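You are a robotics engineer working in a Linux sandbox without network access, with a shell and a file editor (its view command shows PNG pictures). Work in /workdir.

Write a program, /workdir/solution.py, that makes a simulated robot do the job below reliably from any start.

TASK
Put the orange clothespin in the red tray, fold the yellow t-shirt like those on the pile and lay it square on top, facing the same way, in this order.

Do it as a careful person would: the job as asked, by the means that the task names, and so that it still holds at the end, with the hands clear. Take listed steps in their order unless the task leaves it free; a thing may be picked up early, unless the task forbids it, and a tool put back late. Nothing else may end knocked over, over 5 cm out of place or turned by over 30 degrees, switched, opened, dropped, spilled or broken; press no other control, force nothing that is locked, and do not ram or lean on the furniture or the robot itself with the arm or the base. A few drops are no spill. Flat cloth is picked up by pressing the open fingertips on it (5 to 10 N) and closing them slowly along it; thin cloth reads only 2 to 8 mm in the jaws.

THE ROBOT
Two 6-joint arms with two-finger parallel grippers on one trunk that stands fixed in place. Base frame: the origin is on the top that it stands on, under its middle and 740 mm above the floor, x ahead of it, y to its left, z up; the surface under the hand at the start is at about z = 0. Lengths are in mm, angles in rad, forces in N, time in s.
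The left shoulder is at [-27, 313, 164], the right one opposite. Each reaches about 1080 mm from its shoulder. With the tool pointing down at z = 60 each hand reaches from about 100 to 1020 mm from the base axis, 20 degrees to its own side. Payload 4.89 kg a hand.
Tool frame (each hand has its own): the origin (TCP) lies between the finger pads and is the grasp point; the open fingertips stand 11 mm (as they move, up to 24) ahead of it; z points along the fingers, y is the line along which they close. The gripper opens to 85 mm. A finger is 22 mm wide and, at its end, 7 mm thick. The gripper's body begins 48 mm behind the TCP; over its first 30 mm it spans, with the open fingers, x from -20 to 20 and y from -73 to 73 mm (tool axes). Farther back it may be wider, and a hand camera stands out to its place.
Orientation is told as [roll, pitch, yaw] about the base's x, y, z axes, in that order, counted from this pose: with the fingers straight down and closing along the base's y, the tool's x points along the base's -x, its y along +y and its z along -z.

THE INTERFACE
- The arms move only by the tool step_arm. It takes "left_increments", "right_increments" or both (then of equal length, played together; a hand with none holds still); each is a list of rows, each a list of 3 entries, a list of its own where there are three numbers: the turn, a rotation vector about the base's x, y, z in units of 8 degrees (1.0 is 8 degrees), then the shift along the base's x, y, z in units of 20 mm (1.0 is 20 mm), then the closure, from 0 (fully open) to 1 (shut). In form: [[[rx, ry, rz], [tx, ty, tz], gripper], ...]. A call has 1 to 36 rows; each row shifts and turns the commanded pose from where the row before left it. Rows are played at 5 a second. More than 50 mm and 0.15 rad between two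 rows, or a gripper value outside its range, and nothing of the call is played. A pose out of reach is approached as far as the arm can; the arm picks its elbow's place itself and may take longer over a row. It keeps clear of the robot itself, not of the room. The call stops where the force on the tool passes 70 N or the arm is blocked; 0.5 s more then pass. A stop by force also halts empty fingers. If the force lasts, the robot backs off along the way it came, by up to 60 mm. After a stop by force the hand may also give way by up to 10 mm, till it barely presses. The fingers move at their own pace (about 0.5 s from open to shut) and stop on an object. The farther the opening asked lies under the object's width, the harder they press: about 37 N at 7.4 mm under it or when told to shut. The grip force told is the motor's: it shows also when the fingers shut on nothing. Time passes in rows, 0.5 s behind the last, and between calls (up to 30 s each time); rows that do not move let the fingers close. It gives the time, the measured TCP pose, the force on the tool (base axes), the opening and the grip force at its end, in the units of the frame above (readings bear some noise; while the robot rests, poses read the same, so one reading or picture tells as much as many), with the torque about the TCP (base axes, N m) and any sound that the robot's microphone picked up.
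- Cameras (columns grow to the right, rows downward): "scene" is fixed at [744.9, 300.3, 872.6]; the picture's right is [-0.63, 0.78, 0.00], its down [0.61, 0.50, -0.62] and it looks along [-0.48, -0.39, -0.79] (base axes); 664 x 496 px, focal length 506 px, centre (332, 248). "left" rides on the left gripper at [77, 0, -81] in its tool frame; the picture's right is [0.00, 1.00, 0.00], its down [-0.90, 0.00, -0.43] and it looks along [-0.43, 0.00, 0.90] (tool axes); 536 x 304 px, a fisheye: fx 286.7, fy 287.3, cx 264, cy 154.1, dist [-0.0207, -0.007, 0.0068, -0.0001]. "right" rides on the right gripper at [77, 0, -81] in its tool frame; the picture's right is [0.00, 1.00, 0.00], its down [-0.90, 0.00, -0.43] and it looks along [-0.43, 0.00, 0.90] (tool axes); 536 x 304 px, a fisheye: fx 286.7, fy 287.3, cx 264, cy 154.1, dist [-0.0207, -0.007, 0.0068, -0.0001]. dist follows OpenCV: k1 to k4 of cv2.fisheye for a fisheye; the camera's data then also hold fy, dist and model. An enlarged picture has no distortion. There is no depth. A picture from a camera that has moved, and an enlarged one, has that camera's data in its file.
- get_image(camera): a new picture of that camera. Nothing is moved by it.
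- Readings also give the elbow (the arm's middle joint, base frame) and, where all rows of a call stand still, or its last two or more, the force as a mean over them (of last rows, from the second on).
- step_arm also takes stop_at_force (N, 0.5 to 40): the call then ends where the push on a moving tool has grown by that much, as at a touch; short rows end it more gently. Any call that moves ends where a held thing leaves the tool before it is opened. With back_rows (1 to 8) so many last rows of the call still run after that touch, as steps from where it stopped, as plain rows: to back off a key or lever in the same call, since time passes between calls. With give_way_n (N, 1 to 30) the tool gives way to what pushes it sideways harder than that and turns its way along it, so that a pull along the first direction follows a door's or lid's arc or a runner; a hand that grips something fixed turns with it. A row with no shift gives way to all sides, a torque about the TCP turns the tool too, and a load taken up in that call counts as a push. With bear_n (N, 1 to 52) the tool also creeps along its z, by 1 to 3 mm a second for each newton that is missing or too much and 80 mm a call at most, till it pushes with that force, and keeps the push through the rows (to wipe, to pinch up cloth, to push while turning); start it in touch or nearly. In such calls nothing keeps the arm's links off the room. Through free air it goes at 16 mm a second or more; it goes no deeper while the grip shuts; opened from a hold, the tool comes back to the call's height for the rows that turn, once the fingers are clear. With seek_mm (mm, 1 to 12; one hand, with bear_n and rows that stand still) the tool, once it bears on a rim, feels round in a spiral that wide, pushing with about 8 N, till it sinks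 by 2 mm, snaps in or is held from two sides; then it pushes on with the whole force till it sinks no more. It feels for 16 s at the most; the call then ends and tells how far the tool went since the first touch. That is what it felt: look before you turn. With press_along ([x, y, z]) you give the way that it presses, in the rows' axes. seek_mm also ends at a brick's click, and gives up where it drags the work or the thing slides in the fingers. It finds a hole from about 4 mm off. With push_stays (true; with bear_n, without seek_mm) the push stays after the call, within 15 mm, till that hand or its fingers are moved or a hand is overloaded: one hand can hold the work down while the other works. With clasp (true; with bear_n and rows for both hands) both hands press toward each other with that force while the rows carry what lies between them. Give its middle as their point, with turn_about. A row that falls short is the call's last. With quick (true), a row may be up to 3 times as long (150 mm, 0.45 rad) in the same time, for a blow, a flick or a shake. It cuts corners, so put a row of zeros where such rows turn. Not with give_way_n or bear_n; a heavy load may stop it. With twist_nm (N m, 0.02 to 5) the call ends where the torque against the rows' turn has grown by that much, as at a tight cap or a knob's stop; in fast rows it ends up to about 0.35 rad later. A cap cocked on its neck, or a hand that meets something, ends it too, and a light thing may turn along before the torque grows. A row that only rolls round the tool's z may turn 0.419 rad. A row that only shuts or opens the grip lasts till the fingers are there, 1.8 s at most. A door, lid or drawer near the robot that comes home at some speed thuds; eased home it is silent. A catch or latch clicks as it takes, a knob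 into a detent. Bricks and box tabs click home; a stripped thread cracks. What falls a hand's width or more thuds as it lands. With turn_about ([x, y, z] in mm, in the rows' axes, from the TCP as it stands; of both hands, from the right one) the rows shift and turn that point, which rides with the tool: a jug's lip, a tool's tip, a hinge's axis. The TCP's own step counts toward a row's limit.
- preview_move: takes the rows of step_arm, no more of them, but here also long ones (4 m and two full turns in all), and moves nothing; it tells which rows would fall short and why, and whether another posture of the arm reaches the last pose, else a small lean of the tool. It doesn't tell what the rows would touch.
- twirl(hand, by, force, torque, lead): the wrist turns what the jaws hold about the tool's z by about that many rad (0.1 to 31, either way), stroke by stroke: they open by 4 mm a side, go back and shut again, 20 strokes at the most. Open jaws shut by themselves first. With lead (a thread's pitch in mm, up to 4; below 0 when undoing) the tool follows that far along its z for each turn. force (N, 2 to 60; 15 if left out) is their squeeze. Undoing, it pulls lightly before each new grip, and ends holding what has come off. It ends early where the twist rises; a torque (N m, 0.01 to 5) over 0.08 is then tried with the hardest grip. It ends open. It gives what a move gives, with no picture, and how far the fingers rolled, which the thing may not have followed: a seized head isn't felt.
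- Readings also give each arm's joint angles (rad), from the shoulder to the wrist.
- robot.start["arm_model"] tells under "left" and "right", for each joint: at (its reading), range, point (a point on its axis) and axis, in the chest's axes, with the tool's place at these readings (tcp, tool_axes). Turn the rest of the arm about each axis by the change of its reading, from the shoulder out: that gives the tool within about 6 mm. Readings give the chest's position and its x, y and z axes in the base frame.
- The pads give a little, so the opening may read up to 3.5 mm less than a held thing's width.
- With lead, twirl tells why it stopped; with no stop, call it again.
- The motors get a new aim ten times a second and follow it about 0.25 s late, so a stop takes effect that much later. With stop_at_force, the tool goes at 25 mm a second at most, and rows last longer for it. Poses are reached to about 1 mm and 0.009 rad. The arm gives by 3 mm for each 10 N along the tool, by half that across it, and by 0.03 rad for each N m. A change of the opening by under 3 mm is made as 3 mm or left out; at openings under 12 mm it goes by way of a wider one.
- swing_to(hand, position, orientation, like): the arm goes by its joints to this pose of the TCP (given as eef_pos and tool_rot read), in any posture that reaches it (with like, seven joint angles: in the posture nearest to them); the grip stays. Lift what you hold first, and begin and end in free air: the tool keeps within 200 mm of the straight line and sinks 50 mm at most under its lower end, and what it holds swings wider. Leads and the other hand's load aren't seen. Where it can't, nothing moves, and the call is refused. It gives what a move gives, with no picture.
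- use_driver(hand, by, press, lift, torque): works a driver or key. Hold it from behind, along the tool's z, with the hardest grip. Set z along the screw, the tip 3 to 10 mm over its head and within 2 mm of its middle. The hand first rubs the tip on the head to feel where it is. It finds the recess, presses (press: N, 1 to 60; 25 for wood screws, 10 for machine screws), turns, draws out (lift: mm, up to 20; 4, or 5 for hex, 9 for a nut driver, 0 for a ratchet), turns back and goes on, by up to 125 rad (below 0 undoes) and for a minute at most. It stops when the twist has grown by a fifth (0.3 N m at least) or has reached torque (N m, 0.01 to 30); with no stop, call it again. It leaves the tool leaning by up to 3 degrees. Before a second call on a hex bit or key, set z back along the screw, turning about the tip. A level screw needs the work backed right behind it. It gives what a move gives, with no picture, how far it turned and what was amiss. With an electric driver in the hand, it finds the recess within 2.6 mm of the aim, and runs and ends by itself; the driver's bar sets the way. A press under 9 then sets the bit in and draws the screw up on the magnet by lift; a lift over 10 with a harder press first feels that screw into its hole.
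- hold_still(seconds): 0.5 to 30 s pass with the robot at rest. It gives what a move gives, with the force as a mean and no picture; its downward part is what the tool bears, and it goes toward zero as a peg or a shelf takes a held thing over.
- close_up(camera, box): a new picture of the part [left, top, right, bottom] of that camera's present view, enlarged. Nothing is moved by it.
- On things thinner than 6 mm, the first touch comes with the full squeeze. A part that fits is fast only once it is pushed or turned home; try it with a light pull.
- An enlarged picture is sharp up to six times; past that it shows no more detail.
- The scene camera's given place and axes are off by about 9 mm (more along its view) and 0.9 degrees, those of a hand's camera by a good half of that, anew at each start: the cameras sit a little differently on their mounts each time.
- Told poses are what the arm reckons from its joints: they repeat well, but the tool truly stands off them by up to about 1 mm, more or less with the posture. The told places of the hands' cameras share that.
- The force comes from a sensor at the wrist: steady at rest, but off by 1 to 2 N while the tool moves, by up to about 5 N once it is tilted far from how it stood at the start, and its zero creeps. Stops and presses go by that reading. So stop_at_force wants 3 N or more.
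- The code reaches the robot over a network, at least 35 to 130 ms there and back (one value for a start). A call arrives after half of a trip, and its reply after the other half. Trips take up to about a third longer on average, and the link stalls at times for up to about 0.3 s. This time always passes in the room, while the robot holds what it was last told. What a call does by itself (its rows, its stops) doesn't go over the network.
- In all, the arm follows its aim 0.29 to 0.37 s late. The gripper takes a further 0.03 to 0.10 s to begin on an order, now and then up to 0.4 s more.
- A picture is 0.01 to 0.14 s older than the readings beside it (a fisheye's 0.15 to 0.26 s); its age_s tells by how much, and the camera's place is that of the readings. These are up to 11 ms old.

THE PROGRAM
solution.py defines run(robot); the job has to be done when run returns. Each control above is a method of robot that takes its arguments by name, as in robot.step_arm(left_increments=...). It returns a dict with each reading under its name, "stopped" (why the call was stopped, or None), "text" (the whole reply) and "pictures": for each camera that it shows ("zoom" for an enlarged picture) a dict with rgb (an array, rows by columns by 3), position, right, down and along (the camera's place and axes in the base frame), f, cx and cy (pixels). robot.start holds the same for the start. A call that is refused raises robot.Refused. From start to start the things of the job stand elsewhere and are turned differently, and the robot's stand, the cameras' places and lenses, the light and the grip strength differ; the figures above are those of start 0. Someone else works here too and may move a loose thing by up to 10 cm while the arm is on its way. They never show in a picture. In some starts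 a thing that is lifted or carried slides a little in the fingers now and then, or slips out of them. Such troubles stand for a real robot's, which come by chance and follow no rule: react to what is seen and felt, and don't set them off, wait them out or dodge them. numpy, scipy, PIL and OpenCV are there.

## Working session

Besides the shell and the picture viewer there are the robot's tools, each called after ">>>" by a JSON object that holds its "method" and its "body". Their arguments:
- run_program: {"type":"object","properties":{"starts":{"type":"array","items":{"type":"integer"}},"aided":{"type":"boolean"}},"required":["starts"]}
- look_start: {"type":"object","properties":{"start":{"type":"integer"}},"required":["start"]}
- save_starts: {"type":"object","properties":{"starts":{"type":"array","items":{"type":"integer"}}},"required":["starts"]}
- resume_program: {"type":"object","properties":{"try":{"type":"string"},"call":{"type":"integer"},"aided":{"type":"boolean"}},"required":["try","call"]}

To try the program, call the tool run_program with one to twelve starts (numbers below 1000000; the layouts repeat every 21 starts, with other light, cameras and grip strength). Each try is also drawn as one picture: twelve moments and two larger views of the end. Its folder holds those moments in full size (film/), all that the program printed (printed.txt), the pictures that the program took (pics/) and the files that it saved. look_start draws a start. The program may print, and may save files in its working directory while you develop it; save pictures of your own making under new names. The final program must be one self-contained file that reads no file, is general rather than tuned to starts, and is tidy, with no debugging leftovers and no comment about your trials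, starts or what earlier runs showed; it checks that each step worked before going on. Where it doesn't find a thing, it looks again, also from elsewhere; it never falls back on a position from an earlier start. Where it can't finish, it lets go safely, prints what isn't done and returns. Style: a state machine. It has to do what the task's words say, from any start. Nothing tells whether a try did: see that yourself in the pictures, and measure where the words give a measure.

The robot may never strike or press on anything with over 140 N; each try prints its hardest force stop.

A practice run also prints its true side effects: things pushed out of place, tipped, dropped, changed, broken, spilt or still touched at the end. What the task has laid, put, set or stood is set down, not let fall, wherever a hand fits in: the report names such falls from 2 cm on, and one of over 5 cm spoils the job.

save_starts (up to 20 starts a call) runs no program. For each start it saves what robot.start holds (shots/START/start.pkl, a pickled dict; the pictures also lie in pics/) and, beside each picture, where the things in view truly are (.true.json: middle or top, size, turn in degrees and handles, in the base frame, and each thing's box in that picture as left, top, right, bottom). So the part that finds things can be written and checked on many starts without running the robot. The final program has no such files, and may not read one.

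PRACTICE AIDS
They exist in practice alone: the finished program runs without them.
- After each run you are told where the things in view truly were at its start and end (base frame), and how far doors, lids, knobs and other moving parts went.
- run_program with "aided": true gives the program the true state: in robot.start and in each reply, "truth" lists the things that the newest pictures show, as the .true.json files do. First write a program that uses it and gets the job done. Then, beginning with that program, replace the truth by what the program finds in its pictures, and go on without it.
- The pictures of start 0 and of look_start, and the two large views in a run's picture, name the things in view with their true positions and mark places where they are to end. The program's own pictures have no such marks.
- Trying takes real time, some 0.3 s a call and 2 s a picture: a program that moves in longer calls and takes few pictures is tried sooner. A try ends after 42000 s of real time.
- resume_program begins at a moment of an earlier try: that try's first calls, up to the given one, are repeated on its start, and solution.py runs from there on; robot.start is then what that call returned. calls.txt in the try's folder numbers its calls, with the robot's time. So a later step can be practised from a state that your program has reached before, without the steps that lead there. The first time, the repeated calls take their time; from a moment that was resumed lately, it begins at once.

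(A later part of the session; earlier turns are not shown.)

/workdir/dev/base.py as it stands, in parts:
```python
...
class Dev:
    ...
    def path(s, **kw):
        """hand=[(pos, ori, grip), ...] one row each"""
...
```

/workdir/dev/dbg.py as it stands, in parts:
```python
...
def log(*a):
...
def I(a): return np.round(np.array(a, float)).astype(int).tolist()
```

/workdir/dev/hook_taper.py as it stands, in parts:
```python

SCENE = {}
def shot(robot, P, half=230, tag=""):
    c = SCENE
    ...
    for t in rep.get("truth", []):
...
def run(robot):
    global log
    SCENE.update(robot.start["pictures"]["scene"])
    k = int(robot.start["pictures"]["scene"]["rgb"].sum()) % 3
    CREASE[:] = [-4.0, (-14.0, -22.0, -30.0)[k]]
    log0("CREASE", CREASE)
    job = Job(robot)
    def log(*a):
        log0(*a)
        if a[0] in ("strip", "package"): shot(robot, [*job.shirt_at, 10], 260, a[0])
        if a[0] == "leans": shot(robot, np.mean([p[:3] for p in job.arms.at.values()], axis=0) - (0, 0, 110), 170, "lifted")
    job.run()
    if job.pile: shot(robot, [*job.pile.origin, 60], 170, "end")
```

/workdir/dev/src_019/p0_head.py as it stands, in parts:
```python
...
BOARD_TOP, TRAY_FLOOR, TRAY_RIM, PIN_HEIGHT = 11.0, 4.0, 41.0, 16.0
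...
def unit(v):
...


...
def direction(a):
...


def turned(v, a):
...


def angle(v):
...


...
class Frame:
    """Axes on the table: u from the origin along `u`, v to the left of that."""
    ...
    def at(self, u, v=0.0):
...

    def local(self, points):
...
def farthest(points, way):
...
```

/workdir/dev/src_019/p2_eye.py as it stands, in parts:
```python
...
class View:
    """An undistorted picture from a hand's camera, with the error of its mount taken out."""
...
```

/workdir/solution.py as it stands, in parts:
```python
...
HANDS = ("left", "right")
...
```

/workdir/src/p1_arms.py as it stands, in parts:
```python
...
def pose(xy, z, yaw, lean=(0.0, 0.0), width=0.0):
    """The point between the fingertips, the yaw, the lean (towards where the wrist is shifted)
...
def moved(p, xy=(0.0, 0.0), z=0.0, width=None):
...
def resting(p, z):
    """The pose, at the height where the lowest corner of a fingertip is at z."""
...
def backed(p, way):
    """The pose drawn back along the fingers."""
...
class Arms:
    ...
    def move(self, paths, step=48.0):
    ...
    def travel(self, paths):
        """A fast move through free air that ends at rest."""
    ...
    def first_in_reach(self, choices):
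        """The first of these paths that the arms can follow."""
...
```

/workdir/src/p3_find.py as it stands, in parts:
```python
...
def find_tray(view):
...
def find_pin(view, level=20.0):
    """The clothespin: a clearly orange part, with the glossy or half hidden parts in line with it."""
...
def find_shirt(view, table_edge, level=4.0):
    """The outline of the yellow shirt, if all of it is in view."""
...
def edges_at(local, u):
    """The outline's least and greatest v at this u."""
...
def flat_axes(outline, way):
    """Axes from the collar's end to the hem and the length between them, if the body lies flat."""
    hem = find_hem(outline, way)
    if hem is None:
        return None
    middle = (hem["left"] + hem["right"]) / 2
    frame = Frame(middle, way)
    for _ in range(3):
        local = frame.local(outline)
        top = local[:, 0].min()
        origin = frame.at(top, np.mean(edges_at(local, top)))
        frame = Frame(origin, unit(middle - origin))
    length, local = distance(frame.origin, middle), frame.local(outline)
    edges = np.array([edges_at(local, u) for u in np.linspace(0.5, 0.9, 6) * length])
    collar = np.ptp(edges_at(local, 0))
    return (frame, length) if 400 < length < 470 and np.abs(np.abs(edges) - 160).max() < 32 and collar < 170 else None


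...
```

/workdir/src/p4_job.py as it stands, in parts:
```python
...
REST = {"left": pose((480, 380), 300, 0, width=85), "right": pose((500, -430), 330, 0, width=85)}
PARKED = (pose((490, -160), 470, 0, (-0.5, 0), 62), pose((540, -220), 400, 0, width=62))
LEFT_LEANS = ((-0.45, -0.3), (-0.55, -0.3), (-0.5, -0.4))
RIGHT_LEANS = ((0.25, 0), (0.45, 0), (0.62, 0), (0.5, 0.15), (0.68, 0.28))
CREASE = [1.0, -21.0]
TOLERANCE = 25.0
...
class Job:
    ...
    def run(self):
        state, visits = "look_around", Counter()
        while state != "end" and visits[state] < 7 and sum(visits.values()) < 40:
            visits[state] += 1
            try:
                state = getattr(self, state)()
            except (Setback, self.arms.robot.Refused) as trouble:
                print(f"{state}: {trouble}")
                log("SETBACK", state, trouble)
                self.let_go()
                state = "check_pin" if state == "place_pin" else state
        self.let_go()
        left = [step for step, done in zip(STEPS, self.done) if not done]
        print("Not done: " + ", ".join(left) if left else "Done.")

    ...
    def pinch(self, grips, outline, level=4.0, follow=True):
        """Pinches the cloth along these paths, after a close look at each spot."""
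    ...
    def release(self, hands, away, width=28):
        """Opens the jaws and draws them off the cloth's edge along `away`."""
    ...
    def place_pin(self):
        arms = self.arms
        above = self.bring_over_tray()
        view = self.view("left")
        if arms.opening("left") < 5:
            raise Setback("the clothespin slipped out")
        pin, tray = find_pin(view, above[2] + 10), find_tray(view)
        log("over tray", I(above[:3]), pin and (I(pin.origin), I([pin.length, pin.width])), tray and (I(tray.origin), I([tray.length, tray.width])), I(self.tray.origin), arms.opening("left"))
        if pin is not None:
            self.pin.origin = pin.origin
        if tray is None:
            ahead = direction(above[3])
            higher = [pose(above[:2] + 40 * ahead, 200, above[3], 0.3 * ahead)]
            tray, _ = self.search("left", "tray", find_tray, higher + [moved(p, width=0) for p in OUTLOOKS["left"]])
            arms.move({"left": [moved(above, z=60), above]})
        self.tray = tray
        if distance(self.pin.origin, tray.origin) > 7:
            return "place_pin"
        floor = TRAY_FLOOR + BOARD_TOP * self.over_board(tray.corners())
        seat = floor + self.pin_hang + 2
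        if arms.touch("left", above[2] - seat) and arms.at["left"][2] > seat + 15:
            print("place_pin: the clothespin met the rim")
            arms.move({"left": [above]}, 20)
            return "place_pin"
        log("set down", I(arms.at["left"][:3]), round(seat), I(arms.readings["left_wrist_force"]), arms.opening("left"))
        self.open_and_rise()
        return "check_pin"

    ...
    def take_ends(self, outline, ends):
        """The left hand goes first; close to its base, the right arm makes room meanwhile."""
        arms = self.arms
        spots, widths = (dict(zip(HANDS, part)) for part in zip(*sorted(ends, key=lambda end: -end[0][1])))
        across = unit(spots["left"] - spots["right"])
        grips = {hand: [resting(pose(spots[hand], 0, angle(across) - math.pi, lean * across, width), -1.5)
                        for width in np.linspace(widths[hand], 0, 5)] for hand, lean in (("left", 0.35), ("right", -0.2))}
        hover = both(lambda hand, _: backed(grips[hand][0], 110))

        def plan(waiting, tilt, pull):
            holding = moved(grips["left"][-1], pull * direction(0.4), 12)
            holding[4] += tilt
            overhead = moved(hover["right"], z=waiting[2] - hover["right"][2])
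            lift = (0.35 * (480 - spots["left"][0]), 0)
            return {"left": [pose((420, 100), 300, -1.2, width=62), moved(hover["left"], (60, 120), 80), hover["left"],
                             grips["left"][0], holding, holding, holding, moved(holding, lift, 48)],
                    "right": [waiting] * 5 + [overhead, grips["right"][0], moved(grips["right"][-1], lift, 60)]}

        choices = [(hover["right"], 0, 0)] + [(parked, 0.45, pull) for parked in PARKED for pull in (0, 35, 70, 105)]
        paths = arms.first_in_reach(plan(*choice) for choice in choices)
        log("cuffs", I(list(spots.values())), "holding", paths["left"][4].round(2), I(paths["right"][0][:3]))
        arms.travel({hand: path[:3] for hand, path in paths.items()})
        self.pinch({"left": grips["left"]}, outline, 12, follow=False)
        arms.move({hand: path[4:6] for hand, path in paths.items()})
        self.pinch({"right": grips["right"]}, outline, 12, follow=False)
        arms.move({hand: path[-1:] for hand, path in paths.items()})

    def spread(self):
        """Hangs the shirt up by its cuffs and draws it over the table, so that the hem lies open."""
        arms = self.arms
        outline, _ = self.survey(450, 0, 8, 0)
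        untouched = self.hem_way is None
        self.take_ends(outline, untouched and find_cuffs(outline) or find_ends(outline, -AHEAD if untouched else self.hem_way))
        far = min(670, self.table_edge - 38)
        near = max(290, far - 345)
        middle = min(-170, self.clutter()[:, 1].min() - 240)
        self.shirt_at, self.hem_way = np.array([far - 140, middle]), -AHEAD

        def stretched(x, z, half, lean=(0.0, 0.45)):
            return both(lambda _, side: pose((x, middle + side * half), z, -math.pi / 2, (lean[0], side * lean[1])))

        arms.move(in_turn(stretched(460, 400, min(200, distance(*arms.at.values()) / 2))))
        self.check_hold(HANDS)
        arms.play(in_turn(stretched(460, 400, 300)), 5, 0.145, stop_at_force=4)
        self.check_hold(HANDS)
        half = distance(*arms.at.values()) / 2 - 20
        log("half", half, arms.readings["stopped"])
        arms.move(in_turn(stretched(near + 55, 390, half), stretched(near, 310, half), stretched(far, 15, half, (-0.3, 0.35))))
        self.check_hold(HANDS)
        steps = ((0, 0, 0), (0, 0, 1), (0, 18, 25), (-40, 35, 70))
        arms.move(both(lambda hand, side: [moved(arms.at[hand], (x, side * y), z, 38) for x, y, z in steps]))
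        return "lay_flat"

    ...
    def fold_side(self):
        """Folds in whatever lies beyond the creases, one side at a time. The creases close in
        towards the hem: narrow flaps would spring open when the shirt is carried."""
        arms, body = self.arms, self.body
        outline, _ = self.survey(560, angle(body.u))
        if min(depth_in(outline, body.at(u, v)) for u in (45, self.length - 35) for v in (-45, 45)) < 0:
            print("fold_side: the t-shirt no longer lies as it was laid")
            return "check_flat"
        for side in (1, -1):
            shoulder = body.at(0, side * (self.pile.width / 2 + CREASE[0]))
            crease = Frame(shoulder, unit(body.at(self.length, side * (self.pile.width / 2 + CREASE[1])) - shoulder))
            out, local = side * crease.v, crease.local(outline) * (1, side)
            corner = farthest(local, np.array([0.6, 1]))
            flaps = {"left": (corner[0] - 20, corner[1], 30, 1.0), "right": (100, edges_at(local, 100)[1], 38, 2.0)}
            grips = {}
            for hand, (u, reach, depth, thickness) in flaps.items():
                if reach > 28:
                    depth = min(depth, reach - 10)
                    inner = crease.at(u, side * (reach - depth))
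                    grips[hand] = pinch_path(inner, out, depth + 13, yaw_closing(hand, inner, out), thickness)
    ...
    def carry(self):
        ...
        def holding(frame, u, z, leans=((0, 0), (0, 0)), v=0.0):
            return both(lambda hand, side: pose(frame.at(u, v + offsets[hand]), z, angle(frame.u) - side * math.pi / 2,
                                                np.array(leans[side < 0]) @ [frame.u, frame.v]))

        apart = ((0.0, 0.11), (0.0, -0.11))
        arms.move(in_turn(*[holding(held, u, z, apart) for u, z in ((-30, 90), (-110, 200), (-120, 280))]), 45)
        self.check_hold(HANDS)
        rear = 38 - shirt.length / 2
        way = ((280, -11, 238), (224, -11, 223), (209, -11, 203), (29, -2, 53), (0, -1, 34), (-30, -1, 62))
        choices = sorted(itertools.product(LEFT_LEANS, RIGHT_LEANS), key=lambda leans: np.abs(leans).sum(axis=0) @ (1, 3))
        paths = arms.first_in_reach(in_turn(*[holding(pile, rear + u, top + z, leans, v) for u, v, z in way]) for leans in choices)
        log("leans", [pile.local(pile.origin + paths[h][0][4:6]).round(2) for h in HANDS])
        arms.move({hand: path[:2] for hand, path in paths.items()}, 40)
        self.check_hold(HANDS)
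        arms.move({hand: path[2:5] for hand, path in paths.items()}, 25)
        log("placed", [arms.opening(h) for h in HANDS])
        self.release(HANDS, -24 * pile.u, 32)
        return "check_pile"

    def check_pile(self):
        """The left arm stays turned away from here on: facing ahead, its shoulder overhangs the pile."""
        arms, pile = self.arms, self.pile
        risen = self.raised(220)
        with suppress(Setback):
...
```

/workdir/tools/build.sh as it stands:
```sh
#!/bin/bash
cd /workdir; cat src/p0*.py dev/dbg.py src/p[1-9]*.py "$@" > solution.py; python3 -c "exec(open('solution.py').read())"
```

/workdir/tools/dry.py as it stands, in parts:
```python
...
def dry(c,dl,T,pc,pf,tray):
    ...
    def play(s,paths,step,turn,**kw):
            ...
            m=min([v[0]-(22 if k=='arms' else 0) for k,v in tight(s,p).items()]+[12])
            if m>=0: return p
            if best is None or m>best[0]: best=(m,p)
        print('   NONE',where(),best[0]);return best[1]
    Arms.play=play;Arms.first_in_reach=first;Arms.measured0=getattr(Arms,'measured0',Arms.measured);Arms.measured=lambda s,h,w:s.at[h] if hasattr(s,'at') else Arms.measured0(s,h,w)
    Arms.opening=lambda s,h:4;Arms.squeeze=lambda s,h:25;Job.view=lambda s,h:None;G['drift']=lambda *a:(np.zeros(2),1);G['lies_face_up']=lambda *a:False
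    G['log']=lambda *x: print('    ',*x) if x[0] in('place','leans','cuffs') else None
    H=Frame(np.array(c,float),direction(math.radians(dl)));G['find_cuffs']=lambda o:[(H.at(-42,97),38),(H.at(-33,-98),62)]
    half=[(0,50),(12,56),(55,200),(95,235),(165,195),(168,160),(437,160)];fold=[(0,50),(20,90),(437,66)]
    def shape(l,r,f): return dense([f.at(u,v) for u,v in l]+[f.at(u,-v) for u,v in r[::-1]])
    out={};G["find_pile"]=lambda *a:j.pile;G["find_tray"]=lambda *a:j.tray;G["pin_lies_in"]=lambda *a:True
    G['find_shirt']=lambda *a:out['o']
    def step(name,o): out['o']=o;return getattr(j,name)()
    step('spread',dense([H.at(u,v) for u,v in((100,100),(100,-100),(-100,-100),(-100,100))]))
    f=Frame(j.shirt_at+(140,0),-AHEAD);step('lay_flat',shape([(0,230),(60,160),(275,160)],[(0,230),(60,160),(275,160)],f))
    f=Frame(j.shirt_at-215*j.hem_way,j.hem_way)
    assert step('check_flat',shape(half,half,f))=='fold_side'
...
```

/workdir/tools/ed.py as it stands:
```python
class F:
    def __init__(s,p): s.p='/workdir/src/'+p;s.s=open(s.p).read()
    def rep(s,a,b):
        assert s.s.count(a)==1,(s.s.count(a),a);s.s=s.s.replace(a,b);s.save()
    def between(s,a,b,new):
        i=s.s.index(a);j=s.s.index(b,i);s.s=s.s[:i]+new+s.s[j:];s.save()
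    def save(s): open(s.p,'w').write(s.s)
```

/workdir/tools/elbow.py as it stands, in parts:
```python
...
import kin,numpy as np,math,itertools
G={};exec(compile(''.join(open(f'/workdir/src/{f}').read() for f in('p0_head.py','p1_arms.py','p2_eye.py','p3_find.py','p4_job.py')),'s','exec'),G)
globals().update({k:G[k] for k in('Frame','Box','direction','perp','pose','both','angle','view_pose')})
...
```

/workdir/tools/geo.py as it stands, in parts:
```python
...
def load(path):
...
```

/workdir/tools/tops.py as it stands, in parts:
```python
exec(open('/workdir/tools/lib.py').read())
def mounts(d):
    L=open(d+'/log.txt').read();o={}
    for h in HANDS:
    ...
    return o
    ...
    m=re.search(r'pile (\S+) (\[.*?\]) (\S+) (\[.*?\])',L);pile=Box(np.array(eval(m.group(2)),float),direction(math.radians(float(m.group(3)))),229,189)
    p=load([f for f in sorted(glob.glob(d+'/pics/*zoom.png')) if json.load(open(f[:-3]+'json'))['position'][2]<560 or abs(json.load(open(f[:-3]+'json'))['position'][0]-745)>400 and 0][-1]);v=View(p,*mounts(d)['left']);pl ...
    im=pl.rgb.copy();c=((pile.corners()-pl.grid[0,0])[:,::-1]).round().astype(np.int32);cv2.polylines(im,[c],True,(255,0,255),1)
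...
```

```bash
cd /workdir && cat > /tmp/e.py <<'EOF'
exec(open('/workdir/tools/ed.py').read())
f=F('p4_job.py')
f.rep("pin, tray = find_pin(view, above[2] + 10), find_tray(view)","pin, tray = find_pin(view, above[2] - self.pin_hang + PIN_HEIGHT - 3), find_tray(view)")
f.rep("PARKED = (pose((490, -160), 470, 0, (-0.5, 0), 62), pose((540, -220), 400, 0, width=62))","PARKED = (pose((540, -220), 400, 0, width=62), pose((500, -100), 470, 0, (-0.5, 0), 62))")
f.rep("CREASE = [1.0, -21.0]","CREASES = {1: (6.0, -11.0), -1: (-7.0, -14.0)}  # beyond the pile's half width, at shoulder and hem")
f.between("        across = unit(spots[\"left\"] - spots[\"right\"])\n        grips = {hand: [resting", "    def spread(self):", '''        plans = []

        def grip(hand, lean, twist):
            across = turned(unit(spots["left"] - spots["right"]), twist)
            return [resting(pose(spots[hand], 0, angle(across) - math.pi, lean * across, width), -1.5)
                    for width in np.linspace(widths[hand], 0, 5)]

        def plan(waiting, tilt, pull, twist):
            left = grip("left", 0.35, twist)
            plans.append(left)
            holding = moved(left[-1], pull * direction(0.4), 12)
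            holding[4] += tilt
            overhead = moved(hover, z=waiting[2] - hover[2])
            lift = (0.35 * (480 - spots["left"][0]), 0)
            return {"left": [pose((420, 100), 300, -1.2, width=62), moved(backed(left[0], 110), (60, 120), 80),
                             backed(left[0], 110), left[0], holding, holding, holding, moved(holding, lift, 48)],
                    "right": [waiting] * 5 + [overhead, right[0], moved(right[-1], lift, 60)]}

        right = grip("right", -0.2, 0)
        hover = backed(right[0], 110)
        choices = [(hover, 0, 0, 0)] + [(parked, 0.45, pull, twist) for twist in (0, -0.45)
                                        for parked in PARKED for pull in (0, 35, 70, 105)]
        paths = arms.first_in_reach(plan(*choice) for choice in choices)
        log("cuffs", I(list(spots.values())), "choice", len(plans) - 1)
        arms.travel({hand: path[:3] for hand, path in paths.items()})
        self.pinch({"left": plans[-1]}, outline, 12, follow=False)
        arms.move({hand: path[4:6] for hand, path in paths.items()})
        self.pinch({"right": right}, outline, 12, follow=False)
        arms.move({hand: path[-1:] for hand, path in paths.items()})

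''')
f.between("            shoulder = body.at(0, side * (self.pile.width / 2 + CREASE[0]))","            out, local = side",'''            shoulder, hem = (body.at(u, side * (self.pile.width / 2 + v)) for u, v in zip((0, self.length), CREASES[side]))
            crease = Frame(shoulder, unit(hem - shoulder))
''')
f=F('p3_find.py')
f.between("    frame = Frame(middle, way)\n    for _ in range(3):","    length, local = distance",'''    frame = Frame(middle, way)
    for _ in range(3):
        origin = np.mean([farthest(outline, side * 0.25 * frame.v - frame.u) for side in (1, -1)], axis=0)
        frame = Frame(origin, unit(middle - origin))
''')
EOF
python3 /tmp/e.py; tools/build.sh; python3 - <<'EOF'
exec(open('/workdir/tools/lib.py').read())
from tops import mounts
for d in sorted(glob.glob('runs/026_start*')+glob.glob('runs/022_start*')):
    L=open(d+'/log.txt').read()
    m=re.findall(r'flat (\[.*?\]) (\S+) (\S+)',L)
    if not m: continue
    m=m[-1];fr=Frame(np.array(eval(m[0]),float),direction(math.radians(float(m[1]))))
    f=[f for f in sorted(glob.glob(d+'/pics/*zoom.png')) if abs(json.load(open(f[:-3]+'json'))['position'][2]-580)<4][-1]
    o=find_shirt(View(load(f),*mounts(d)['right']),800);r=flat_axes(o,fr.u)
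    if r is None: print(d,None);continue
    loc=r[0].local(o)
    print(d[5:],fr.local(r[0].origin).round(),round(r[1]),m[2],[round(np.mean(edges_at(loc,u))) for u in (25,45,210,300,400)])
EOF
```

```text
022_start100 [ 3. 11.] 428 431 [-13, -5, 7, 0, -5]
022_start101 [4. 4.] 431 435 [-10, -1, 6, 2, -3]
022_start103 [5. 6.] 428 433 [-15, -8, 4, -2, -6]
022_start104 [4. 3.] 428 432 [-12, -7, 5, 1, -6]
022_start106 [3. 6.] 432 435 [-11, -2, 5, 1, -5]
022_start107 [4. 5.] 431 436 [-12, -7, 4, -1, -6]
022_start109 [5. 3.] 429 434 [-12, -4, 6, 1, -3]
022_start110 [6. 6.] 429 435 [-14, -7, 4, -2, -7]
022_start119 [ 2. -5.] 433 435 [11, 10, -2, -4, -4]
022_start122 [4. 4.] 429 433 [-13, -8, 6, 2, -3]
026_start105 [4. 5.] 430 434 [-13, -11, 3, -1, -6]
026_start119 [2. 4.] 430 432 [-9, -4, 5, 1, -5]
026_start126 [ 1. -1.] 429 430 [-10, -6, 9, 4, -2]
026_start128 [2. 8.] 429 431 [-6, -1, 7, 2, -3]
026_start130 [ 0. -5.] 426 426 [-8, -5, 9, 2, -5]
026_start131 [3. 7.] 429 432 [-9, -2, 7, 0, -4]
026_start140 [3. 8.] 429 432 [-12, -2, 4, -1, -4]
026_start143 [3. 5.] 431 435 [-11, -8, 4, 0, -4]
026_start145 [6. 6.] 430 435 [-15, -5, 5, -1, -7]
026_start146 [4. 5.] 432 437 [-13, -6, 3, -2, -6]
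```

```bash
cd /workdir && cat > /tmp/e.py <<'EOF'
exec(open('/workdir/tools/ed.py').read())
f=F('p4_job.py')
f.rep("CREASES = {1: (6.0, -11.0), -1: (-7.0, -14.0)}  # beyond the pile's half width, at shoulder and hem\n","")
f.between("            shoulder, hem = (body.at(u, side","            out, local = side",'''            shoulder = body.at(0, 6 + side * self.pile.width / 2)
            crease = Frame(shoulder, unit(body.at(self.length, side * (self.pile.width / 2 - 13)) - shoulder))
''')
f.rep("(0, -1, 34), (-30, -1, 62))","(0, -1, 34), (-30, -1, 62),\n               (-20, -1, 60), (-20, -1, 24))")
f.rep('''        self.release(HANDS, -24 * pile.u, 32)
''','''        self.release(HANDS, -24 * pile.u, 32)
        log("released")
        arms.move({hand: [path[6]] * 3 for hand, path in paths.items()})
        arms.play({hand: path[7:] for hand, path in paths.items()}, 5, 0.145, stop_at_force=5)
        log("patted", [I(arms.at[h][:3]) for h in HANDS], [I(arms.readings[h + "_wrist_force"]) for h in HANDS])
        arms.move({hand: path[6:7] for hand, path in paths.items()})
''')
EOF
python3 /tmp/e.py; python3 - <<'EOF'
s=open('/workdir/dev/hook_taper.py').read()
i=s.index('    k = int(');j=s.index('    job = Job')
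s=s[:i]+s[j:]
s=s.replace('''        if a[0] in ("strip", "package"): shot(robot, [*job.shirt_at, 10], 260, a[0])\n''','''        if a[0] == "released": shot(robot, [*job.pile.origin, 60], 170, a[0])\n''')
s=s.replace('''        if a[0] == "leans": shot(robot, np.mean([p[:3] for p in job.arms.at.values()], axis=0) - (0, 0, 110), 170, "lifted")\n''','')
open('/workdir/dev/hook.py','w').write(s)
EOF
tools/build.sh; sed -i 's/(437,66)/(437,76)/; s/fold=\[(0,50),(20,90)/fold=[(0,50),(20,89)/' tools/dry.py; TH=15 python3 tools/dry.py 0 20 4 6 2>&1 | cut -c1-200; tools/build.sh dev/hook.py; sed -i 's/sum(visits.values()) < 40/sum(visits.values()) < 20/' solution.py; tail -12 solution.py
```

```text
0
     cuffs [[383, -381], [392, -576]] choice 0
     place [330, -280] 52 hem [[395, -10], [395, -330]]
     leans [array([-0.45, -0.3 ]), array([0.25, 0.  ])]
   ['carry:1131', 'step:52'] {'arms': (-43, 'w1', 'w2', 0)}
   ['carry:1133', 'step:52'] {'arms': (-27, 'w1', 'w2', 0)}
20
     cuffs [[350, -443], [492, -577]] choice 1
     place [330, -270] 52 hem [[395, -10], [395, -330]]
     leans [array([-0.45, -0.3 ]), array([ 0.25, -0.  ])]
   ['carry:1131', 'step:52'] {'arms': (-44, 'w1', 'w2', 0)}
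   ['carry:1133', 'step:52'] {'arms': (-26, 'w1', 'w2', 0)}
4
     cuffs [[270, -352], [326, -539]] choice 1
     place [310, -250] 60 hem [[375, -10], [375, -330]]
   ['release:748', 'fold_in_half:1089', 'step:52'] {'rj6': (14, 3)}
   ['look_at_pile:798', 'carry:1097', 'step:52'] {'rj6': (14, 0)}
     leans [array([-0.55, -0.3 ]), array([0.45, 0.  ])]
   ['release:748', 'carry:1128', 'step:52'] {'rpole': (7, 'w2', 3)}
   ['carry:1130', 'step:52'] {'rpole': (8, 'w2', 0)}
   ['carry:1131', 'step:52'] {'arms': (-19, 'fing', 'fing', 0)}
   ['carry:1133', 'step:52'] {'arms': (2, 'fing', 'fing', 0), 'rpole': (10, 'w2', 0)}
   ['check_pile:1141', 'step:52'] {'rpole': (13, 'w2', 0)}
6
     cuffs [[206, -343], [294, -518]] choice 3
     place [250, -240] 56 hem [[325, -20], [325, -340]]
     leans [array([-0.45, -0.3 ]), array([0.62, 0.  ])]
   ['release:748', 'carry:1128', 'step:52'] {'rpole': (6, 'cam', 3)}
   ['carry:1130', 'step:52'] {'rpole': (7, 'cam', 0)}
   ['carry:1131', 'step:52'] {'arms': (-7, 'fing', 'fing', 0)}
   ['carry:1133', 'step:52'] {'arms': (8, 'fing', 'fing', 0), 'rpole': (10, 'cam', 0)}
   ['check_pile:1141', 'step:52'] {'rpole': (11, 'cam', 0)}
    for t in rep.get("truth", []):
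        if "yellow" in t["name"]: log0("TRUTH", tag, {k: t.get(k) for k in ("own_corners", "corners", "top_z", "neck", "lies_open")})
log0 = log
def run(robot):
    global log
    SCENE.update(robot.start["pictures"]["scene"])
    job = Job(robot)
    def log(*a):
        log0(*a)
        if a[0] == "released": shot(robot, [*job.pile.origin, 60], 170, a[0])
    job.run()
    if job.pile: shot(robot, [*job.pile.origin, 60], 170, "end")
```

```bash
cd /workdir && sed -i 's/path\[7:\] for hand, path in paths.items()}, 5, 0.145/path[7:] for hand, path in paths.items()}, 4, 0.145/' src/p4_job.py; tools/build.sh; TH=15 python3 tools/dry.py 0 4 6 2>&1 | grep carry | cut -c1-200; tools/build.sh dev/hook.py; sed -i 's/sum(visits.values()) < 40/sum(visits.values()) < 20/' solution.py
```

```text
   ['look_at_pile:798', 'carry:1097', 'step:52'] {'rj6': (14, 0)}
   ['release:748', 'carry:1128', 'step:52'] {'rpole': (7, 'w2', 3)}
   ['carry:1130', 'step:52'] {'rpole': (8, 'w2', 0)}
   ['carry:1131', 'step:52'] {'rpole': (6, 'w2', 0)}
   ['carry:1133', 'step:52'] {'rpole': (7, 'w2', 0)}
   ['release:748', 'carry:1128', 'step:52'] {'rpole': (6, 'cam', 3)}
   ['carry:1130', 'step:52'] {'rpole': (7, 'cam', 0)}
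   ['carry:1131', 'step:52'] {'rpole': (8, 'cam', 0)}
   ['carry:1133', 'step:52'] {'rpole': (8, 'cam', 0)}
```

>>> {"method": "run_program", "body": {"starts": [111,153,151,148,150,154,155,157,158,159,160,162], "aided": true}}

```text
start 111: the program ran to its end; ended at 234 s after 152 calls; force stops 0; side effects: none; picture: runs/028_start111/film.png
truly, at the start (base frame, mm): orange clothespin middle [181.0, 339.0, 17.0], turned -129.0 degrees; red tray inside top [198.0, 221.0, 15.0], turned 27.0 degrees; yellow t-shirt middle [284.0, -415.0, 28.0], its own corners (two of the hem, then the upper outer ends) [[221.0, -398.0, 2.0], [250.0, -485.0, 2.0], [281.0, -512.0, 1.0], [239.0, -333.0, 1.0]], the middle of its top edge [384.0, -434.0, 2.0], 20% lying open; red tray middle [198.0, 221.0, 26.0], turned 27.0 degrees
truly, at the end (base frame, mm): orange clothespin middle [199.0, 223.0, 23.0], turned -106.0 degrees; red tray inside top [198.0, 221.0, 15.0], turned 27.0 degrees; yellow t-shirt middle [-22.0, 189.0, 66.0], its own corners (two of the hem, then the upper outer ends) [[67.0, 253.0, 54.0], [55.0, 151.0, 57.0], [21.0, 216.0, 60.0], [38.0, 180.0, 64.0]], the middle of its top edge [98.0, 216.0, 54.0], 29% lying open; folded blue t-shirt middle [-4.0, 189.0, 42.0], turned -80.0 degrees; folded green t-shirt middle [-4.0, 199.0, 21.0], turned -83.0 degrees; laundry board middle [50.0, 201.0, 6.0], turned -81.0 degrees; red tray middle [198.0, 221.0, 26.0], turned 27.0 degrees
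truly, parts that move: fabric dyes drawer slides from 0 (shut) to 241 (open) mm: 0 at the start, 0 to 0 on the way, 0 at the end; cedar blocks drawer slides from 0 (shut) to 241 (open) mm: 0 at the start, 0 to 0 on the way, 0 at the end
Done.

start 153: the program ran to its end; ended at 229 s after 152 calls; force stops 0; side effects: none; picture: runs/028_start153/film.png
truly, at the start (base frame, mm): orange clothespin middle [181.0, 339.0, 17.0], turned -129.0 degrees; red tray inside top [198.0, 221.0, 15.0], turned 27.0 degrees; yellow t-shirt middle [284.0, -415.0, 28.0], its own corners (two of the hem, then the upper outer ends) [[221.0, -398.0, 2.0], [250.0, -485.0, 2.0], [281.0, -512.0, 1.0], [239.0, -333.0, 1.0]], the middle of its top edge [384.0, -434.0, 2.0], 20% lying open; canning lid middle [330.0, 730.0, 211.0], turned -10.0 degrees; empty can middle [415.0, 720.0, 161.0], turned 10.0 degrees; empty can middle [490.0, 720.0, 161.0], turned -30.0 degrees; new apple sauce jar middle [330.0, 730.0, 157.0], turned -10.0 degrees; canning lid middle [230.0, 730.0, 211.0], turned -10.0 degrees; empty can middle [490.0, 805.0, 161.0], turned 50.0 degrees; new plum jam jar middle [230.0, 730.0, 157.0], turned -10.0 degrees
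truly, at the end (base frame, mm): orange clothespin middle [202.0, 219.0, 23.0], turned -100.0 degrees; red tray inside top [198.0, 221.0, 15.0], turned 27.0 degrees; yellow t-shirt middle [-13.0, 185.0, 66.0], its own corners (two of the hem, then the upper outer ends) [[64.0, 283.0, 54.0], [41.0, 138.0, 62.0], [34.0, 211.0, 58.0], [63.0, 175.0, 62.0]], the middle of its top edge [107.0, 212.0, 55.0], 30% lying open; folded blue t-shirt middle [-4.0, 189.0, 42.0], turned -80.0 degrees; folded green t-shirt middle [-4.0, 199.0, 21.0], turned -83.0 degrees; laundry board middle [50.0, 201.0, 6.0], turned -81.0 degrees; red tray middle [198.0, 221.0, 26.0], turned 27.0 degrees
truly, parts that move: fabric dyes drawer slides from 0 (shut) to 241 (open) mm: 0 at the start, 0 to 0 on the way, 0 at the end; cedar blocks drawer slides from 0 (shut) to 241 (open) mm: 0 at the start, 0 to 0 on the way, 0 at the end
Done.

start 151: the program ran to its end; ended at 233 s after 145 calls; force stops 0; side effects: none; picture: runs/028_start151/film.png
truly, at the start (base frame, mm): orange clothespin middle [188.0, 341.0, 8.0], turned 80.0 degrees; red tray inside top [218.0, 191.0, 15.0], turned 100.0 degrees; yellow t-shirt middle [334.0, -437.0, 28.0], its own corners (two of the hem, then the upper outer ends) [[274.0, -409.0, 2.0], [289.0, -500.0, 2.0], [315.0, -531.0, 1.0], [303.0, -349.0, 1.0]], the middle of its top edge [429.0, -472.0, 2.0], 21% lying open; red tray middle [218.0, 191.0, 26.0], turned 100.0 degrees
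truly, at the end (base frame, mm): orange clothespin middle [216.0, 193.0, 23.0], turned 50.0 degrees; red tray inside top [218.0, 191.0, 15.0], turned 100.0 degrees; yellow t-shirt middle [-1.0, 204.0, 69.0], its own corners (two of the hem, then the upper outer ends) [[105.0, 254.0, 54.0], [74.0, 171.0, 56.0], [35.0, 240.0, 73.0], [57.0, 169.0, 73.0]], the middle of its top edge [111.0, 222.0, 54.0], 26% lying open; folded blue t-shirt middle [5.0, 202.0, 42.0], turned -89.0 degrees; folded green t-shirt middle [3.0, 205.0, 21.0], turned -91.0 degrees; laundry board middle [60.0, 205.0, 6.0], turned -90.0 degrees; red tray middle [218.0, 191.0, 26.0], turned 100.0 degrees
truly, parts that move: fabric dyes drawer slides from 0 (shut) to 241 (open) mm: 0 at the start, 0 to 0 on the way, 0 at the end
Done.

start 148: the program ran to its end; ended at 239 s after 129 calls; force stops 0; side effects: none; picture: runs/028_start148/film.png
truly, at the start (base frame, mm): orange clothespin middle [332.0, 258.0, 19.0], turned -35.0 degrees; red tray inside top [286.0, 151.0, 15.0], turned -89.0 degrees; yellow t-shirt middle [506.0, -483.0, 28.0], its own corners (two of the hem, then the upper outer ends) [[441.0, -474.0, 2.0], [481.0, -557.0, 2.0], [515.0, -579.0, 1.0], [451.0, -408.0, 1.0]], the middle of its top edge [607.0, -490.0, 2.0], 21% lying open; red tray middle [286.0, 151.0, 26.0], turned -89.0 degrees
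truly, at the end (base frame, mm): orange clothespin middle [285.0, 150.0, 23.0], turned -40.0 degrees; red tray inside top [286.0, 151.0, 15.0], turned -89.0 degrees; yellow t-shirt middle [87.0, 196.0, 67.0], its own corners (two of the hem, then the upper outer ends) [[180.0, 239.0, 61.0], [152.0, 149.0, 57.0], [127.0, 242.0, 63.0], [144.0, 162.0, 66.0]], the middle of its top edge [208.0, 187.0, 54.0], 27% lying open; folded blue t-shirt middle [102.0, 195.0, 42.0], turned -88.0 degrees; folded green t-shirt middle [100.0, 199.0, 21.0], turned -90.0 degrees; laundry board middle [157.0, 199.0, 6.0], turned -89.0 degrees; red tray middle [286.0, 151.0, 26.0], turned -89.0 degrees
Done.

start 150: the program ran to its end; ended at 215 s after 131 calls; force stops 0; side effects: none; picture: runs/028_start150/film.png
truly, at the start (base frame, mm): orange clothespin middle [280.0, 365.0, 8.0], turned 152.0 degrees; red tray inside top [318.0, 188.0, 15.0], turned 160.0 degrees; yellow t-shirt middle [496.0, -462.0, 28.0], its own corners (two of the hem, then the upper outer ends) [[431.0, -450.0, 2.0], [468.0, -534.0, 2.0], [501.0, -558.0, 1.0], [444.0, -384.0, 1.0]], the middle of its top edge [597.0, -473.0, 2.0], 20% lying open; canning lid middle [480.0, 680.0, 211.0], turned -10.0 degrees; canning lid middle [380.0, 680.0, 211.0], turned -10.0 degrees; new apple sauce jar middle [480.0, 680.0, 157.0], turned -10.0 degrees; new plum jam jar middle [380.0, 680.0, 157.0], turned -10.0 degrees; empty can middle [565.0, 670.0, 161.0], turned 10.0 degrees; empty can middle [640.0, 670.0, 161.0], turned -30.0 degrees; jar sealer pump middle [235.0, 800.0, 256.0], slid to -0.0 (shut 0.0, open 40.0); empty can middle [640.0, 755.0, 161.0], turned 50.0 degrees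; jar sealer middle [165.0, 780.0, 230.0], turned 0.0 degrees
truly, at the end (base frame, mm): orange clothespin middle [318.0, 186.0, 23.0], turned 109.0 degrees; red tray inside top [318.0, 188.0, 15.0], turned 160.0 degrees; yellow t-shirt middle [95.0, 204.0, 65.0], its own corners (two of the hem, then the upper outer ends) [[184.0, 262.0, 57.0], [164.0, 158.0, 66.0], [138.0, 248.0, 72.0], [146.0, 173.0, 65.0]], the middle of its top edge [217.0, 211.0, 54.0], 29% lying open; folded blue t-shirt middle [105.0, 202.0, 42.0], turned -89.0 degrees; folded green t-shirt middle [103.0, 205.0, 21.0], turned -91.0 degrees; laundry board middle [160.0, 205.0, 6.0], turned -90.0 degrees
truly, parts that move: jar sealer pump slides from 0 (shut) to 40 (open) mm: -0 at the start, -0 to -0 on the way, -0 at the end
Done.

start 154: the program ran to its end; ended at 215 s after 133 calls; force stops 0; side effects: none; picture: runs/028_start154/film.png
truly, at the start (base frame, mm): orange clothespin middle [239.0, 264.0, 19.0], turned 37.0 degrees; red tray inside top [241.0, 166.0, 15.0], turned -86.0 degrees; yellow t-shirt middle [398.0, -485.0, 28.0], its own corners (two of the hem, then the upper outer ends) [[342.0, -450.0, 2.0], [345.0, -542.0, 2.0], [367.0, -577.0, 1.0], [379.0, -394.0, 1.0]], the middle of its top edge [488.0, -533.0, 2.0], 21% lying open; red tray middle [241.0, 166.0, 26.0], turned -86.0 degrees
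truly, at the end (base frame, mm): orange clothespin middle [242.0, 167.0, 23.0], turned 44.0 degrees; red tray inside top [241.0, 166.0, 15.0], turned -86.0 degrees; yellow t-shirt middle [39.0, 192.0, 68.0], its own corners (two of the hem, then the upper outer ends) [[100.0, 256.0, 54.0], [94.0, 168.0, 54.0], [75.0, 232.0, 75.0], [111.0, 161.0, 64.0]], the middle of its top edge [165.0, 185.0, 54.0], 28% lying open; folded blue t-shirt middle [55.0, 198.0, 42.0], turned -84.0 degrees; folded green t-shirt middle [55.0, 205.0, 21.0], turned -87.0 degrees; laundry board middle [109.0, 205.0, 6.0], turned -86.0 degrees; red tray middle [241.0, 166.0, 26.0], turned -86.0 degrees
Done.

start 155: the program ran to its end; ended at 218 s after 132 calls; force stops 0; side effects: none; picture: runs/028_start155/film.png
truly, at the start (base frame, mm): orange clothespin middle [302.0, 359.0, 8.0], turned 45.0 degrees; red tray inside top [288.0, 155.0, 15.0], turned -90.0 degrees; yellow t-shirt middle [457.0, -446.0, 28.0], its own corners (two of the hem, then the upper outer ends) [[392.0, -454.0, 2.0], [453.0, -523.0, 2.0], [491.0, -537.0, 1.0], [385.0, -387.0, 1.0]], the middle of its top edge [557.0, -426.0, 2.0], 20% lying open; red tray middle [288.0, 155.0, 26.0], turned -90.0 degrees
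truly, at the end (base frame, mm): orange clothespin middle [287.0, 156.0, 23.0], turned 39.0 degrees; red tray inside top [288.0, 155.0, 15.0], turned -90.0 degrees; yellow t-shirt middle [93.0, 199.0, 68.0], its own corners (two of the hem, then the upper outer ends) [[193.0, 238.0, 54.0], [132.0, 152.0, 59.0], [152.0, 200.0, 59.0], [140.0, 153.0, 72.0]], the middle of its top edge [209.0, 218.0, 54.0], 27% lying open; folded blue t-shirt middle [105.0, 202.0, 42.0], turned -89.0 degrees; folded green t-shirt middle [103.0, 205.0, 21.0], turned -91.0 degrees; laundry board middle [160.0, 205.0, 6.0], turned -90.0 degrees; red tray middle [288.0, 155.0, 26.0], turned -90.0 degrees
Done.

start 157: the program ran to its end; ended at 203 s after 128 calls; force stops 0; side effects: none; picture: runs/028_start157/film.png
truly, at the start (base frame, mm): orange clothespin middle [345.0, 330.0, 15.0], turned 147.0 degrees; red tray inside top [333.0, 203.0, 15.0], turned 14.0 degrees; yellow t-shirt middle [461.0, -454.0, 28.0], its own corners (two of the hem, then the upper outer ends) [[396.0, -455.0, 2.0], [449.0, -530.0, 2.0], [485.0, -548.0, 1.0], [395.0, -388.0, 1.0]], the middle of its top edge [563.0, -445.0, 2.0], 20% lying open; red tray middle [333.0, 203.0, 26.0], turned 14.0 degrees
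truly, at the end (base frame, mm): orange clothespin middle [332.0, 202.0, 23.0], turned 144.0 degrees; red tray inside top [333.0, 203.0, 15.0], turned 14.0 degrees; yellow t-shirt middle [96.0, 209.0, 66.0], its own corners (two of the hem, then the upper outer ends) [[194.0, 259.0, 54.0], [172.0, 172.0, 56.0], [148.0, 248.0, 66.0], [158.0, 195.0, 65.0]], the middle of its top edge [212.0, 211.0, 54.0], 28% lying open; folded blue t-shirt middle [105.0, 202.0, 42.0], turned -89.0 degrees; folded green t-shirt middle [103.0, 205.0, 21.0], turned -91.0 degrees; laundry board middle [160.0, 205.0, 6.0], turned -90.0 degrees
Done.

start 158: the program ran to its end; ended at 209 s after 133 calls; force stops 0; side effects: none; picture: runs/028_start158/film.png
truly, at the start (base frame, mm): orange clothespin middle [283.0, 317.0, 15.0], turned -129.0 degrees; red tray inside top [309.0, 174.0, 15.0], turned 175.0 degrees; yellow t-shirt middle [493.0, -485.0, 28.0], its own corners (two of the hem, then the upper outer ends) [[428.0, -485.0, 2.0], [479.0, -561.0, 2.0], [516.0, -579.0, 1.0], [428.0, -418.0, 1.0]], the middle of its top edge [595.0, -477.0, 2.0], 21% lying open; red tray middle [309.0, 174.0, 26.0], turned 175.0 degrees
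truly, at the end (base frame, mm): orange clothespin middle [308.0, 174.0, 23.0], turned -133.0 degrees; red tray inside top [309.0, 174.0, 15.0], turned 175.0 degrees; yellow t-shirt middle [90.0, 193.0, 67.0], its own corners (two of the hem, then the upper outer ends) [[181.0, 250.0, 57.0], [146.0, 141.0, 66.0], [147.0, 225.0, 65.0], [158.0, 170.0, 68.0]], the middle of its top edge [212.0, 194.0, 54.0], 29% lying open; folded blue t-shirt middle [104.0, 192.0, 42.0], turned -89.0 degrees; folded green t-shirt middle [102.0, 195.0, 21.0], turned -92.0 degrees; laundry board middle [159.0, 195.0, 6.0], turned -90.0 degrees; red tray middle [309.0, 174.0, 26.0], turned 175.0 degrees
Done.

start 159: the program ran to its end; ended at 227 s after 129 calls; force stops 0; side effects: none; picture: runs/028_start159/film.png
truly, at the start (base frame, mm): orange clothespin middle [344.0, 267.0, 17.0], turned 110.0 degrees; red tray inside top [280.0, 145.0, 15.0], turned -90.0 degrees; yellow t-shirt middle [413.0, -454.0, 28.0], its own corners (two of the hem, then the upper outer ends) [[362.0, -414.0, 2.0], [355.0, -505.0, 2.0], [373.0, -542.0, 1.0], [404.0, -361.0, 1.0]], the middle of its top edge [498.0, -511.0, 2.0], 21% lying open; red tray middle [280.0, 145.0, 26.0], turned -90.0 degrees
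truly, at the end (base frame, mm): orange clothespin middle [276.0, 143.0, 23.0], turned 139.0 degrees; red tray inside top [279.0, 145.0, 15.0], turned -90.0 degrees; yellow t-shirt middle [84.0, 195.0, 65.0], its own corners (two of the hem, then the upper outer ends) [[172.0, 249.0, 62.0], [157.0, 165.0, 55.0], [132.0, 228.0, 70.0], [165.0, 181.0, 64.0]], the middle of its top edge [202.0, 201.0, 54.0], 28% lying open; folded blue t-shirt middle [96.0, 192.0, 42.0], turned -89.0 degrees; folded green t-shirt middle [95.0, 195.0, 21.0], turned -91.0 degrees; laundry board middle [151.0, 195.0, 6.0], turned -90.0 degrees; red tray middle [279.0, 145.0, 26.0], turned -90.0 degrees
Done.

start 160: the program ran to its end; ended at 229 s after 132 calls; force stops 0; side effects: none; picture: runs/028_start160/film.png
truly, at the start (base frame, mm): orange clothespin middle [257.0, 260.0, 19.0], turned 172.0 degrees; red tray inside top [368.0, 240.0, 11.0], turned 62.0 degrees; yellow t-shirt middle [474.0, -429.0, 28.0], its own corners (two of the hem, then the upper outer ends) [[413.0, -406.0, 2.0], [434.0, -495.0, 2.0], [462.0, -525.0, 1.0], [438.0, -343.0, 1.0]], the middle of its top edge [572.0, -458.0, 2.0], 20% lying open; red tray middle [369.0, 240.0, 22.0], turned 62.0 degrees
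truly, at the end (base frame, mm): orange clothespin middle [383.0, 264.0, 17.0], turned -140.0 degrees; red tray inside top [374.0, 253.0, 10.0], turned 81.0 degrees; yellow t-shirt middle [90.0, 192.0, 67.0], its own corners (two of the hem, then the upper outer ends) [[186.0, 241.0, 54.0], [151.0, 154.0, 56.0], [144.0, 223.0, 60.0], [147.0, 156.0, 62.0]], the middle of its top edge [213.0, 193.0, 55.0], 28% lying open; folded blue t-shirt middle [98.0, 199.0, 42.0], turned -88.0 degrees; folded green t-shirt middle [97.0, 203.0, 21.0], turned -90.0 degrees; laundry board middle [153.0, 203.0, 6.0], turned -89.0 degrees
Done.

start 162: the program ran to its end; ended at 262 s after 181 calls; force stops 0; side effects: none; picture: runs/028_start162/film.png
truly, at the start (base frame, mm): orange clothespin middle [273.0, 387.0, 8.0], turned -73.0 degrees; red tray inside top [238.0, 181.0, 15.0], turned -90.0 degrees; yellow t-shirt middle [437.0, -390.0, 28.0], its own corners (two of the hem, then the upper outer ends) [[379.0, -360.0, 2.0], [390.0, -451.0, 2.0], [414.0, -484.0, 1.0], [410.0, -301.0, 1.0]], the middle of its top edge [531.0, -429.0, 2.0], 21% lying open; canning lid middle [430.0, 730.0, 211.0], turned -10.0 degrees; empty can middle [515.0, 720.0, 161.0], turned 10.0 degrees; empty can middle [590.0, 720.0, 161.0], turned -30.0 degrees; new apple sauce jar middle [430.0, 730.0, 157.0], turned -10.0 degrees; canning lid middle [330.0, 730.0, 211.0], turned -10.0 degrees; empty can middle [590.0, 805.0, 161.0], turned 50.0 degrees; new plum jam jar middle [330.0, 730.0, 157.0], turned -10.0 degrees
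truly, at the end (base frame, mm): orange clothespin middle [239.0, 180.0, 23.0], turned -41.0 degrees; red tray inside top [238.0, 181.0, 15.0], turned -90.0 degrees; yellow t-shirt middle [52.0, 228.0, 67.0], its own corners (two of the hem, then the upper outer ends) [[134.0, 267.0, 56.0], [127.0, 200.0, 56.0], [98.0, 269.0, 62.0], [105.0, 186.0, 73.0]], the middle of its top edge [171.0, 227.0, 49.0], 27% lying open; folded blue t-shirt middle [55.0, 227.0, 42.0], turned -89.0 degrees; folded green t-shirt middle [53.0, 231.0, 21.0], turned -91.0 degrees; laundry board middle [110.0, 231.0, 6.0], turned -90.0 degrees; red tray middle [238.0, 181.0, 26.0], turned -90.0 degrees
truly, parts that move: fabric dyes drawer slides from 0 (shut) to 241 (open) mm: 0 at the start, 0 to 0 on the way, 0 at the end
carry: a move was cut short (out of reach)
carry: the pile is not in sight
carry: the pile is not in sight
carry: the pile is not in sight
carry: the pile is not in sight
carry: the pile is not in sight
carry: the pile is not in sight
Not done: lay it square on the pile
```

```bash
cd /workdir; rm -f view/a.png; python3 tools/tops.py 028 | cut -c1-120; for d in runs/028_start*; do echo $d $(grep -c SETBACK $d/log.txt) $(grep -E "TRUTH (released|end)" $d/log.txt | sed 's/.*.corners.: //; s/, .neck.*//' | sed 's/\.0//g') $(grep patted $d/log.txt | sed 's/.*patted//'); done
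```

```text
028 111 ['package [233, 177]', 'on pile [-2, 4] -0.4 [241, 193] [-123, -102] [118, 105]']
028 148 ['package [227, 169]', 'on pile [0, 0] -1.3 [231, 178] [-116, -94] [114, 92]']
028 150 ['package [227, 166]', 'on pile [3, 1] 1.0 [235, 184] [-114, -96] [121, 96]']
028 151 ['package [220, 170]', 'on pile [7, 4] 0.3 [224, 181] [-105, -89] [119, 99]']
028 153 ['package [229, 174]', 'on pile [5, -3] 1.6 [241, 201] [-114, -106] [127, 104]']
028 154 ['package [234, 168]', 'on pile [1, -3] -5.8 [233, 178] [-118, -102] [121, 88]']
028 155 ['package [219, 170]', 'on pile [1, 0] -0.1 [226, 180] [-112, -100] [113, 94]']
028 157 ['package [224, 173]', 'on pile [1, 8] 0.0 [226, 188] [-112, -92] [114, 108]']
028 158 ['package [228, 172]', 'on pile [-2, 1] 1.7 [236, 187] [-119, -96] [117, 102]']
028 159 ['package [231, 166]', 'on pile [0, 5] 0.6 [230, 184] [-115, -92] [115, 104]']
028 160 ['package [225, 166]', 'on pile [5, -7] -3.7 [235, 182] [-115, -106] [122, 86]']
runs/028_start111 0 [[-101, 92, 72], [100, 126, 60], [63, 310, 54], [-124, 251, 84]], 'top_z': 91 [[-108, 91, 72], [100, 126, 60], [63, 310, 54], [-127, 252, 76]], 'top_z': 90 [[-115, 241, 67], [-93, 107, 67]] [[-1, -1, 2], [-3, -2, 2]]
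runs/028_start148 0 [[-2, 113, 80], [206, 107, 69], [193, 273, 62], [3, 272, 79]], 'top_z': 90 [[-6, 112, 70], [206, 107, 69], [185, 281, 61], [-1, 274, 69]], 'top_z': 88 [[2, 254, 65], [7, 127, 65]] [[-1, 1, 3], [-1, 0, 1]]
runs/028_start150 0 [[2, 121, 76], [216, 125, 67], [202, 300, 62], [3, 280, 72]], 'top_z': 90 [[-3, 119, 65], [216, 125, 67], [202, 300, 62], [-5, 274, 66]], 'top_z': 86 [[7, 264, 67], [8, 139, 67]] [[0, 0, 3], [-1, 1, 0]]
runs/028_start151 0 [[-87, 121, 81], [98, 114, 56], [118, 275, 65], [-93, 277, 76]], 'top_z': 96 [[-90, 120, 73], [98, 114, 56], [118, 274, 65], [-96, 276, 66]], 'top_z': 95 [[-89, 262, 65], [-86, 133, 65]] [[0, 0, 2], [1, 0, 1]]
runs/028_start153 0 [[-92, 91, 76], [109, 113, 60], [66, 301, 67], [-117, 243, 77]], 'top_z': 92 [[-103, 91, 71], [109, 113, 60], [66, 301, 67], [-123, 244, 64]], 'top_z': 88 [[-113, 234, 62], [-89, 108, 64]] [[2, 1, 5], [0, -2, 2]]
runs/028_start154 0 [[-49, 104, 74], [174, 128, 54], [150, 284, 60], [-60, 261, 76]], 'top_z': 98 [[-53, 103, 65], [174, 129, 54], [150, 284, 60], [-64, 263, 64]], 'top_z': 97 [[-50, 246, 67], [-37, 123, 67]] [[0, 0, 0], [-1, 0, 2]]
runs/028_start155 0 [[-1, 122, 62], [194, 115, 54], [193, 303, 54], [-3, 272, 81]], 'top_z': 93 [[-3, 122, 68], [194, 115, 54], [193, 303, 54], [-6, 273, 70]], 'top_z': 93 [[9, 260, 65], [14, 136, 65]] [[0, 1, 0], [-1, 0, 1]]
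runs/028_start157 0 [[2, 127, 73], [205, 112, 56], [192, 305, 64], [0, 285, 79]], 'top_z': 86 [[-3, 125, 63], [205, 112, 56], [192, 305, 64], [-3, 285, 72]], 'top_z': 85 [[9, 270, 67], [11, 139, 67]] [[-1, -1, 1], [0, 0, 2]]
runs/028_start158 0 [[-9, 113, 83], [205, 105, 61], [185, 290, 56], [-5, 273, 76]], 'top_z': 90 [[-13, 111, 74], [205, 105, 61], [185, 290, 56], [-7, 274, 63]], 'top_z': 86 [[3, 258, 67], [6, 124, 67]] [[0, -1, 2], [0, 0, 0]]
runs/028_start159 0 [[-15, 118, 74], [198, 102, 65], [183, 297, 56], [-14, 259, 82]], 'top_z': 91 [[-19, 117, 64], [198, 102, 65], [183, 297, 56], [-19, 260, 69]], 'top_z': 88 [[-6, 249, 65], [-1, 126, 65]] [[-3, -1, 2], [-2, 0, 1]]
runs/028_start160 0 [[-5, 119, 70], [188, 97, 58], [190, 287, 66], [3, 273, 74]], 'top_z': 90 [[-10, 118, 59], [188, 97, 58], [190, 287, 66], [-3, 276, 64]], 'top_z': 89 [[0, 257, 65], [5, 132, 65]] [[0, 0, 0], [-1, -1, 0]]
runs/028_start162 7 [[-35, 149, 80], [158, 132, 54], [158, 322, 62], [-47, 298, 82]], 'top_z': 92
```

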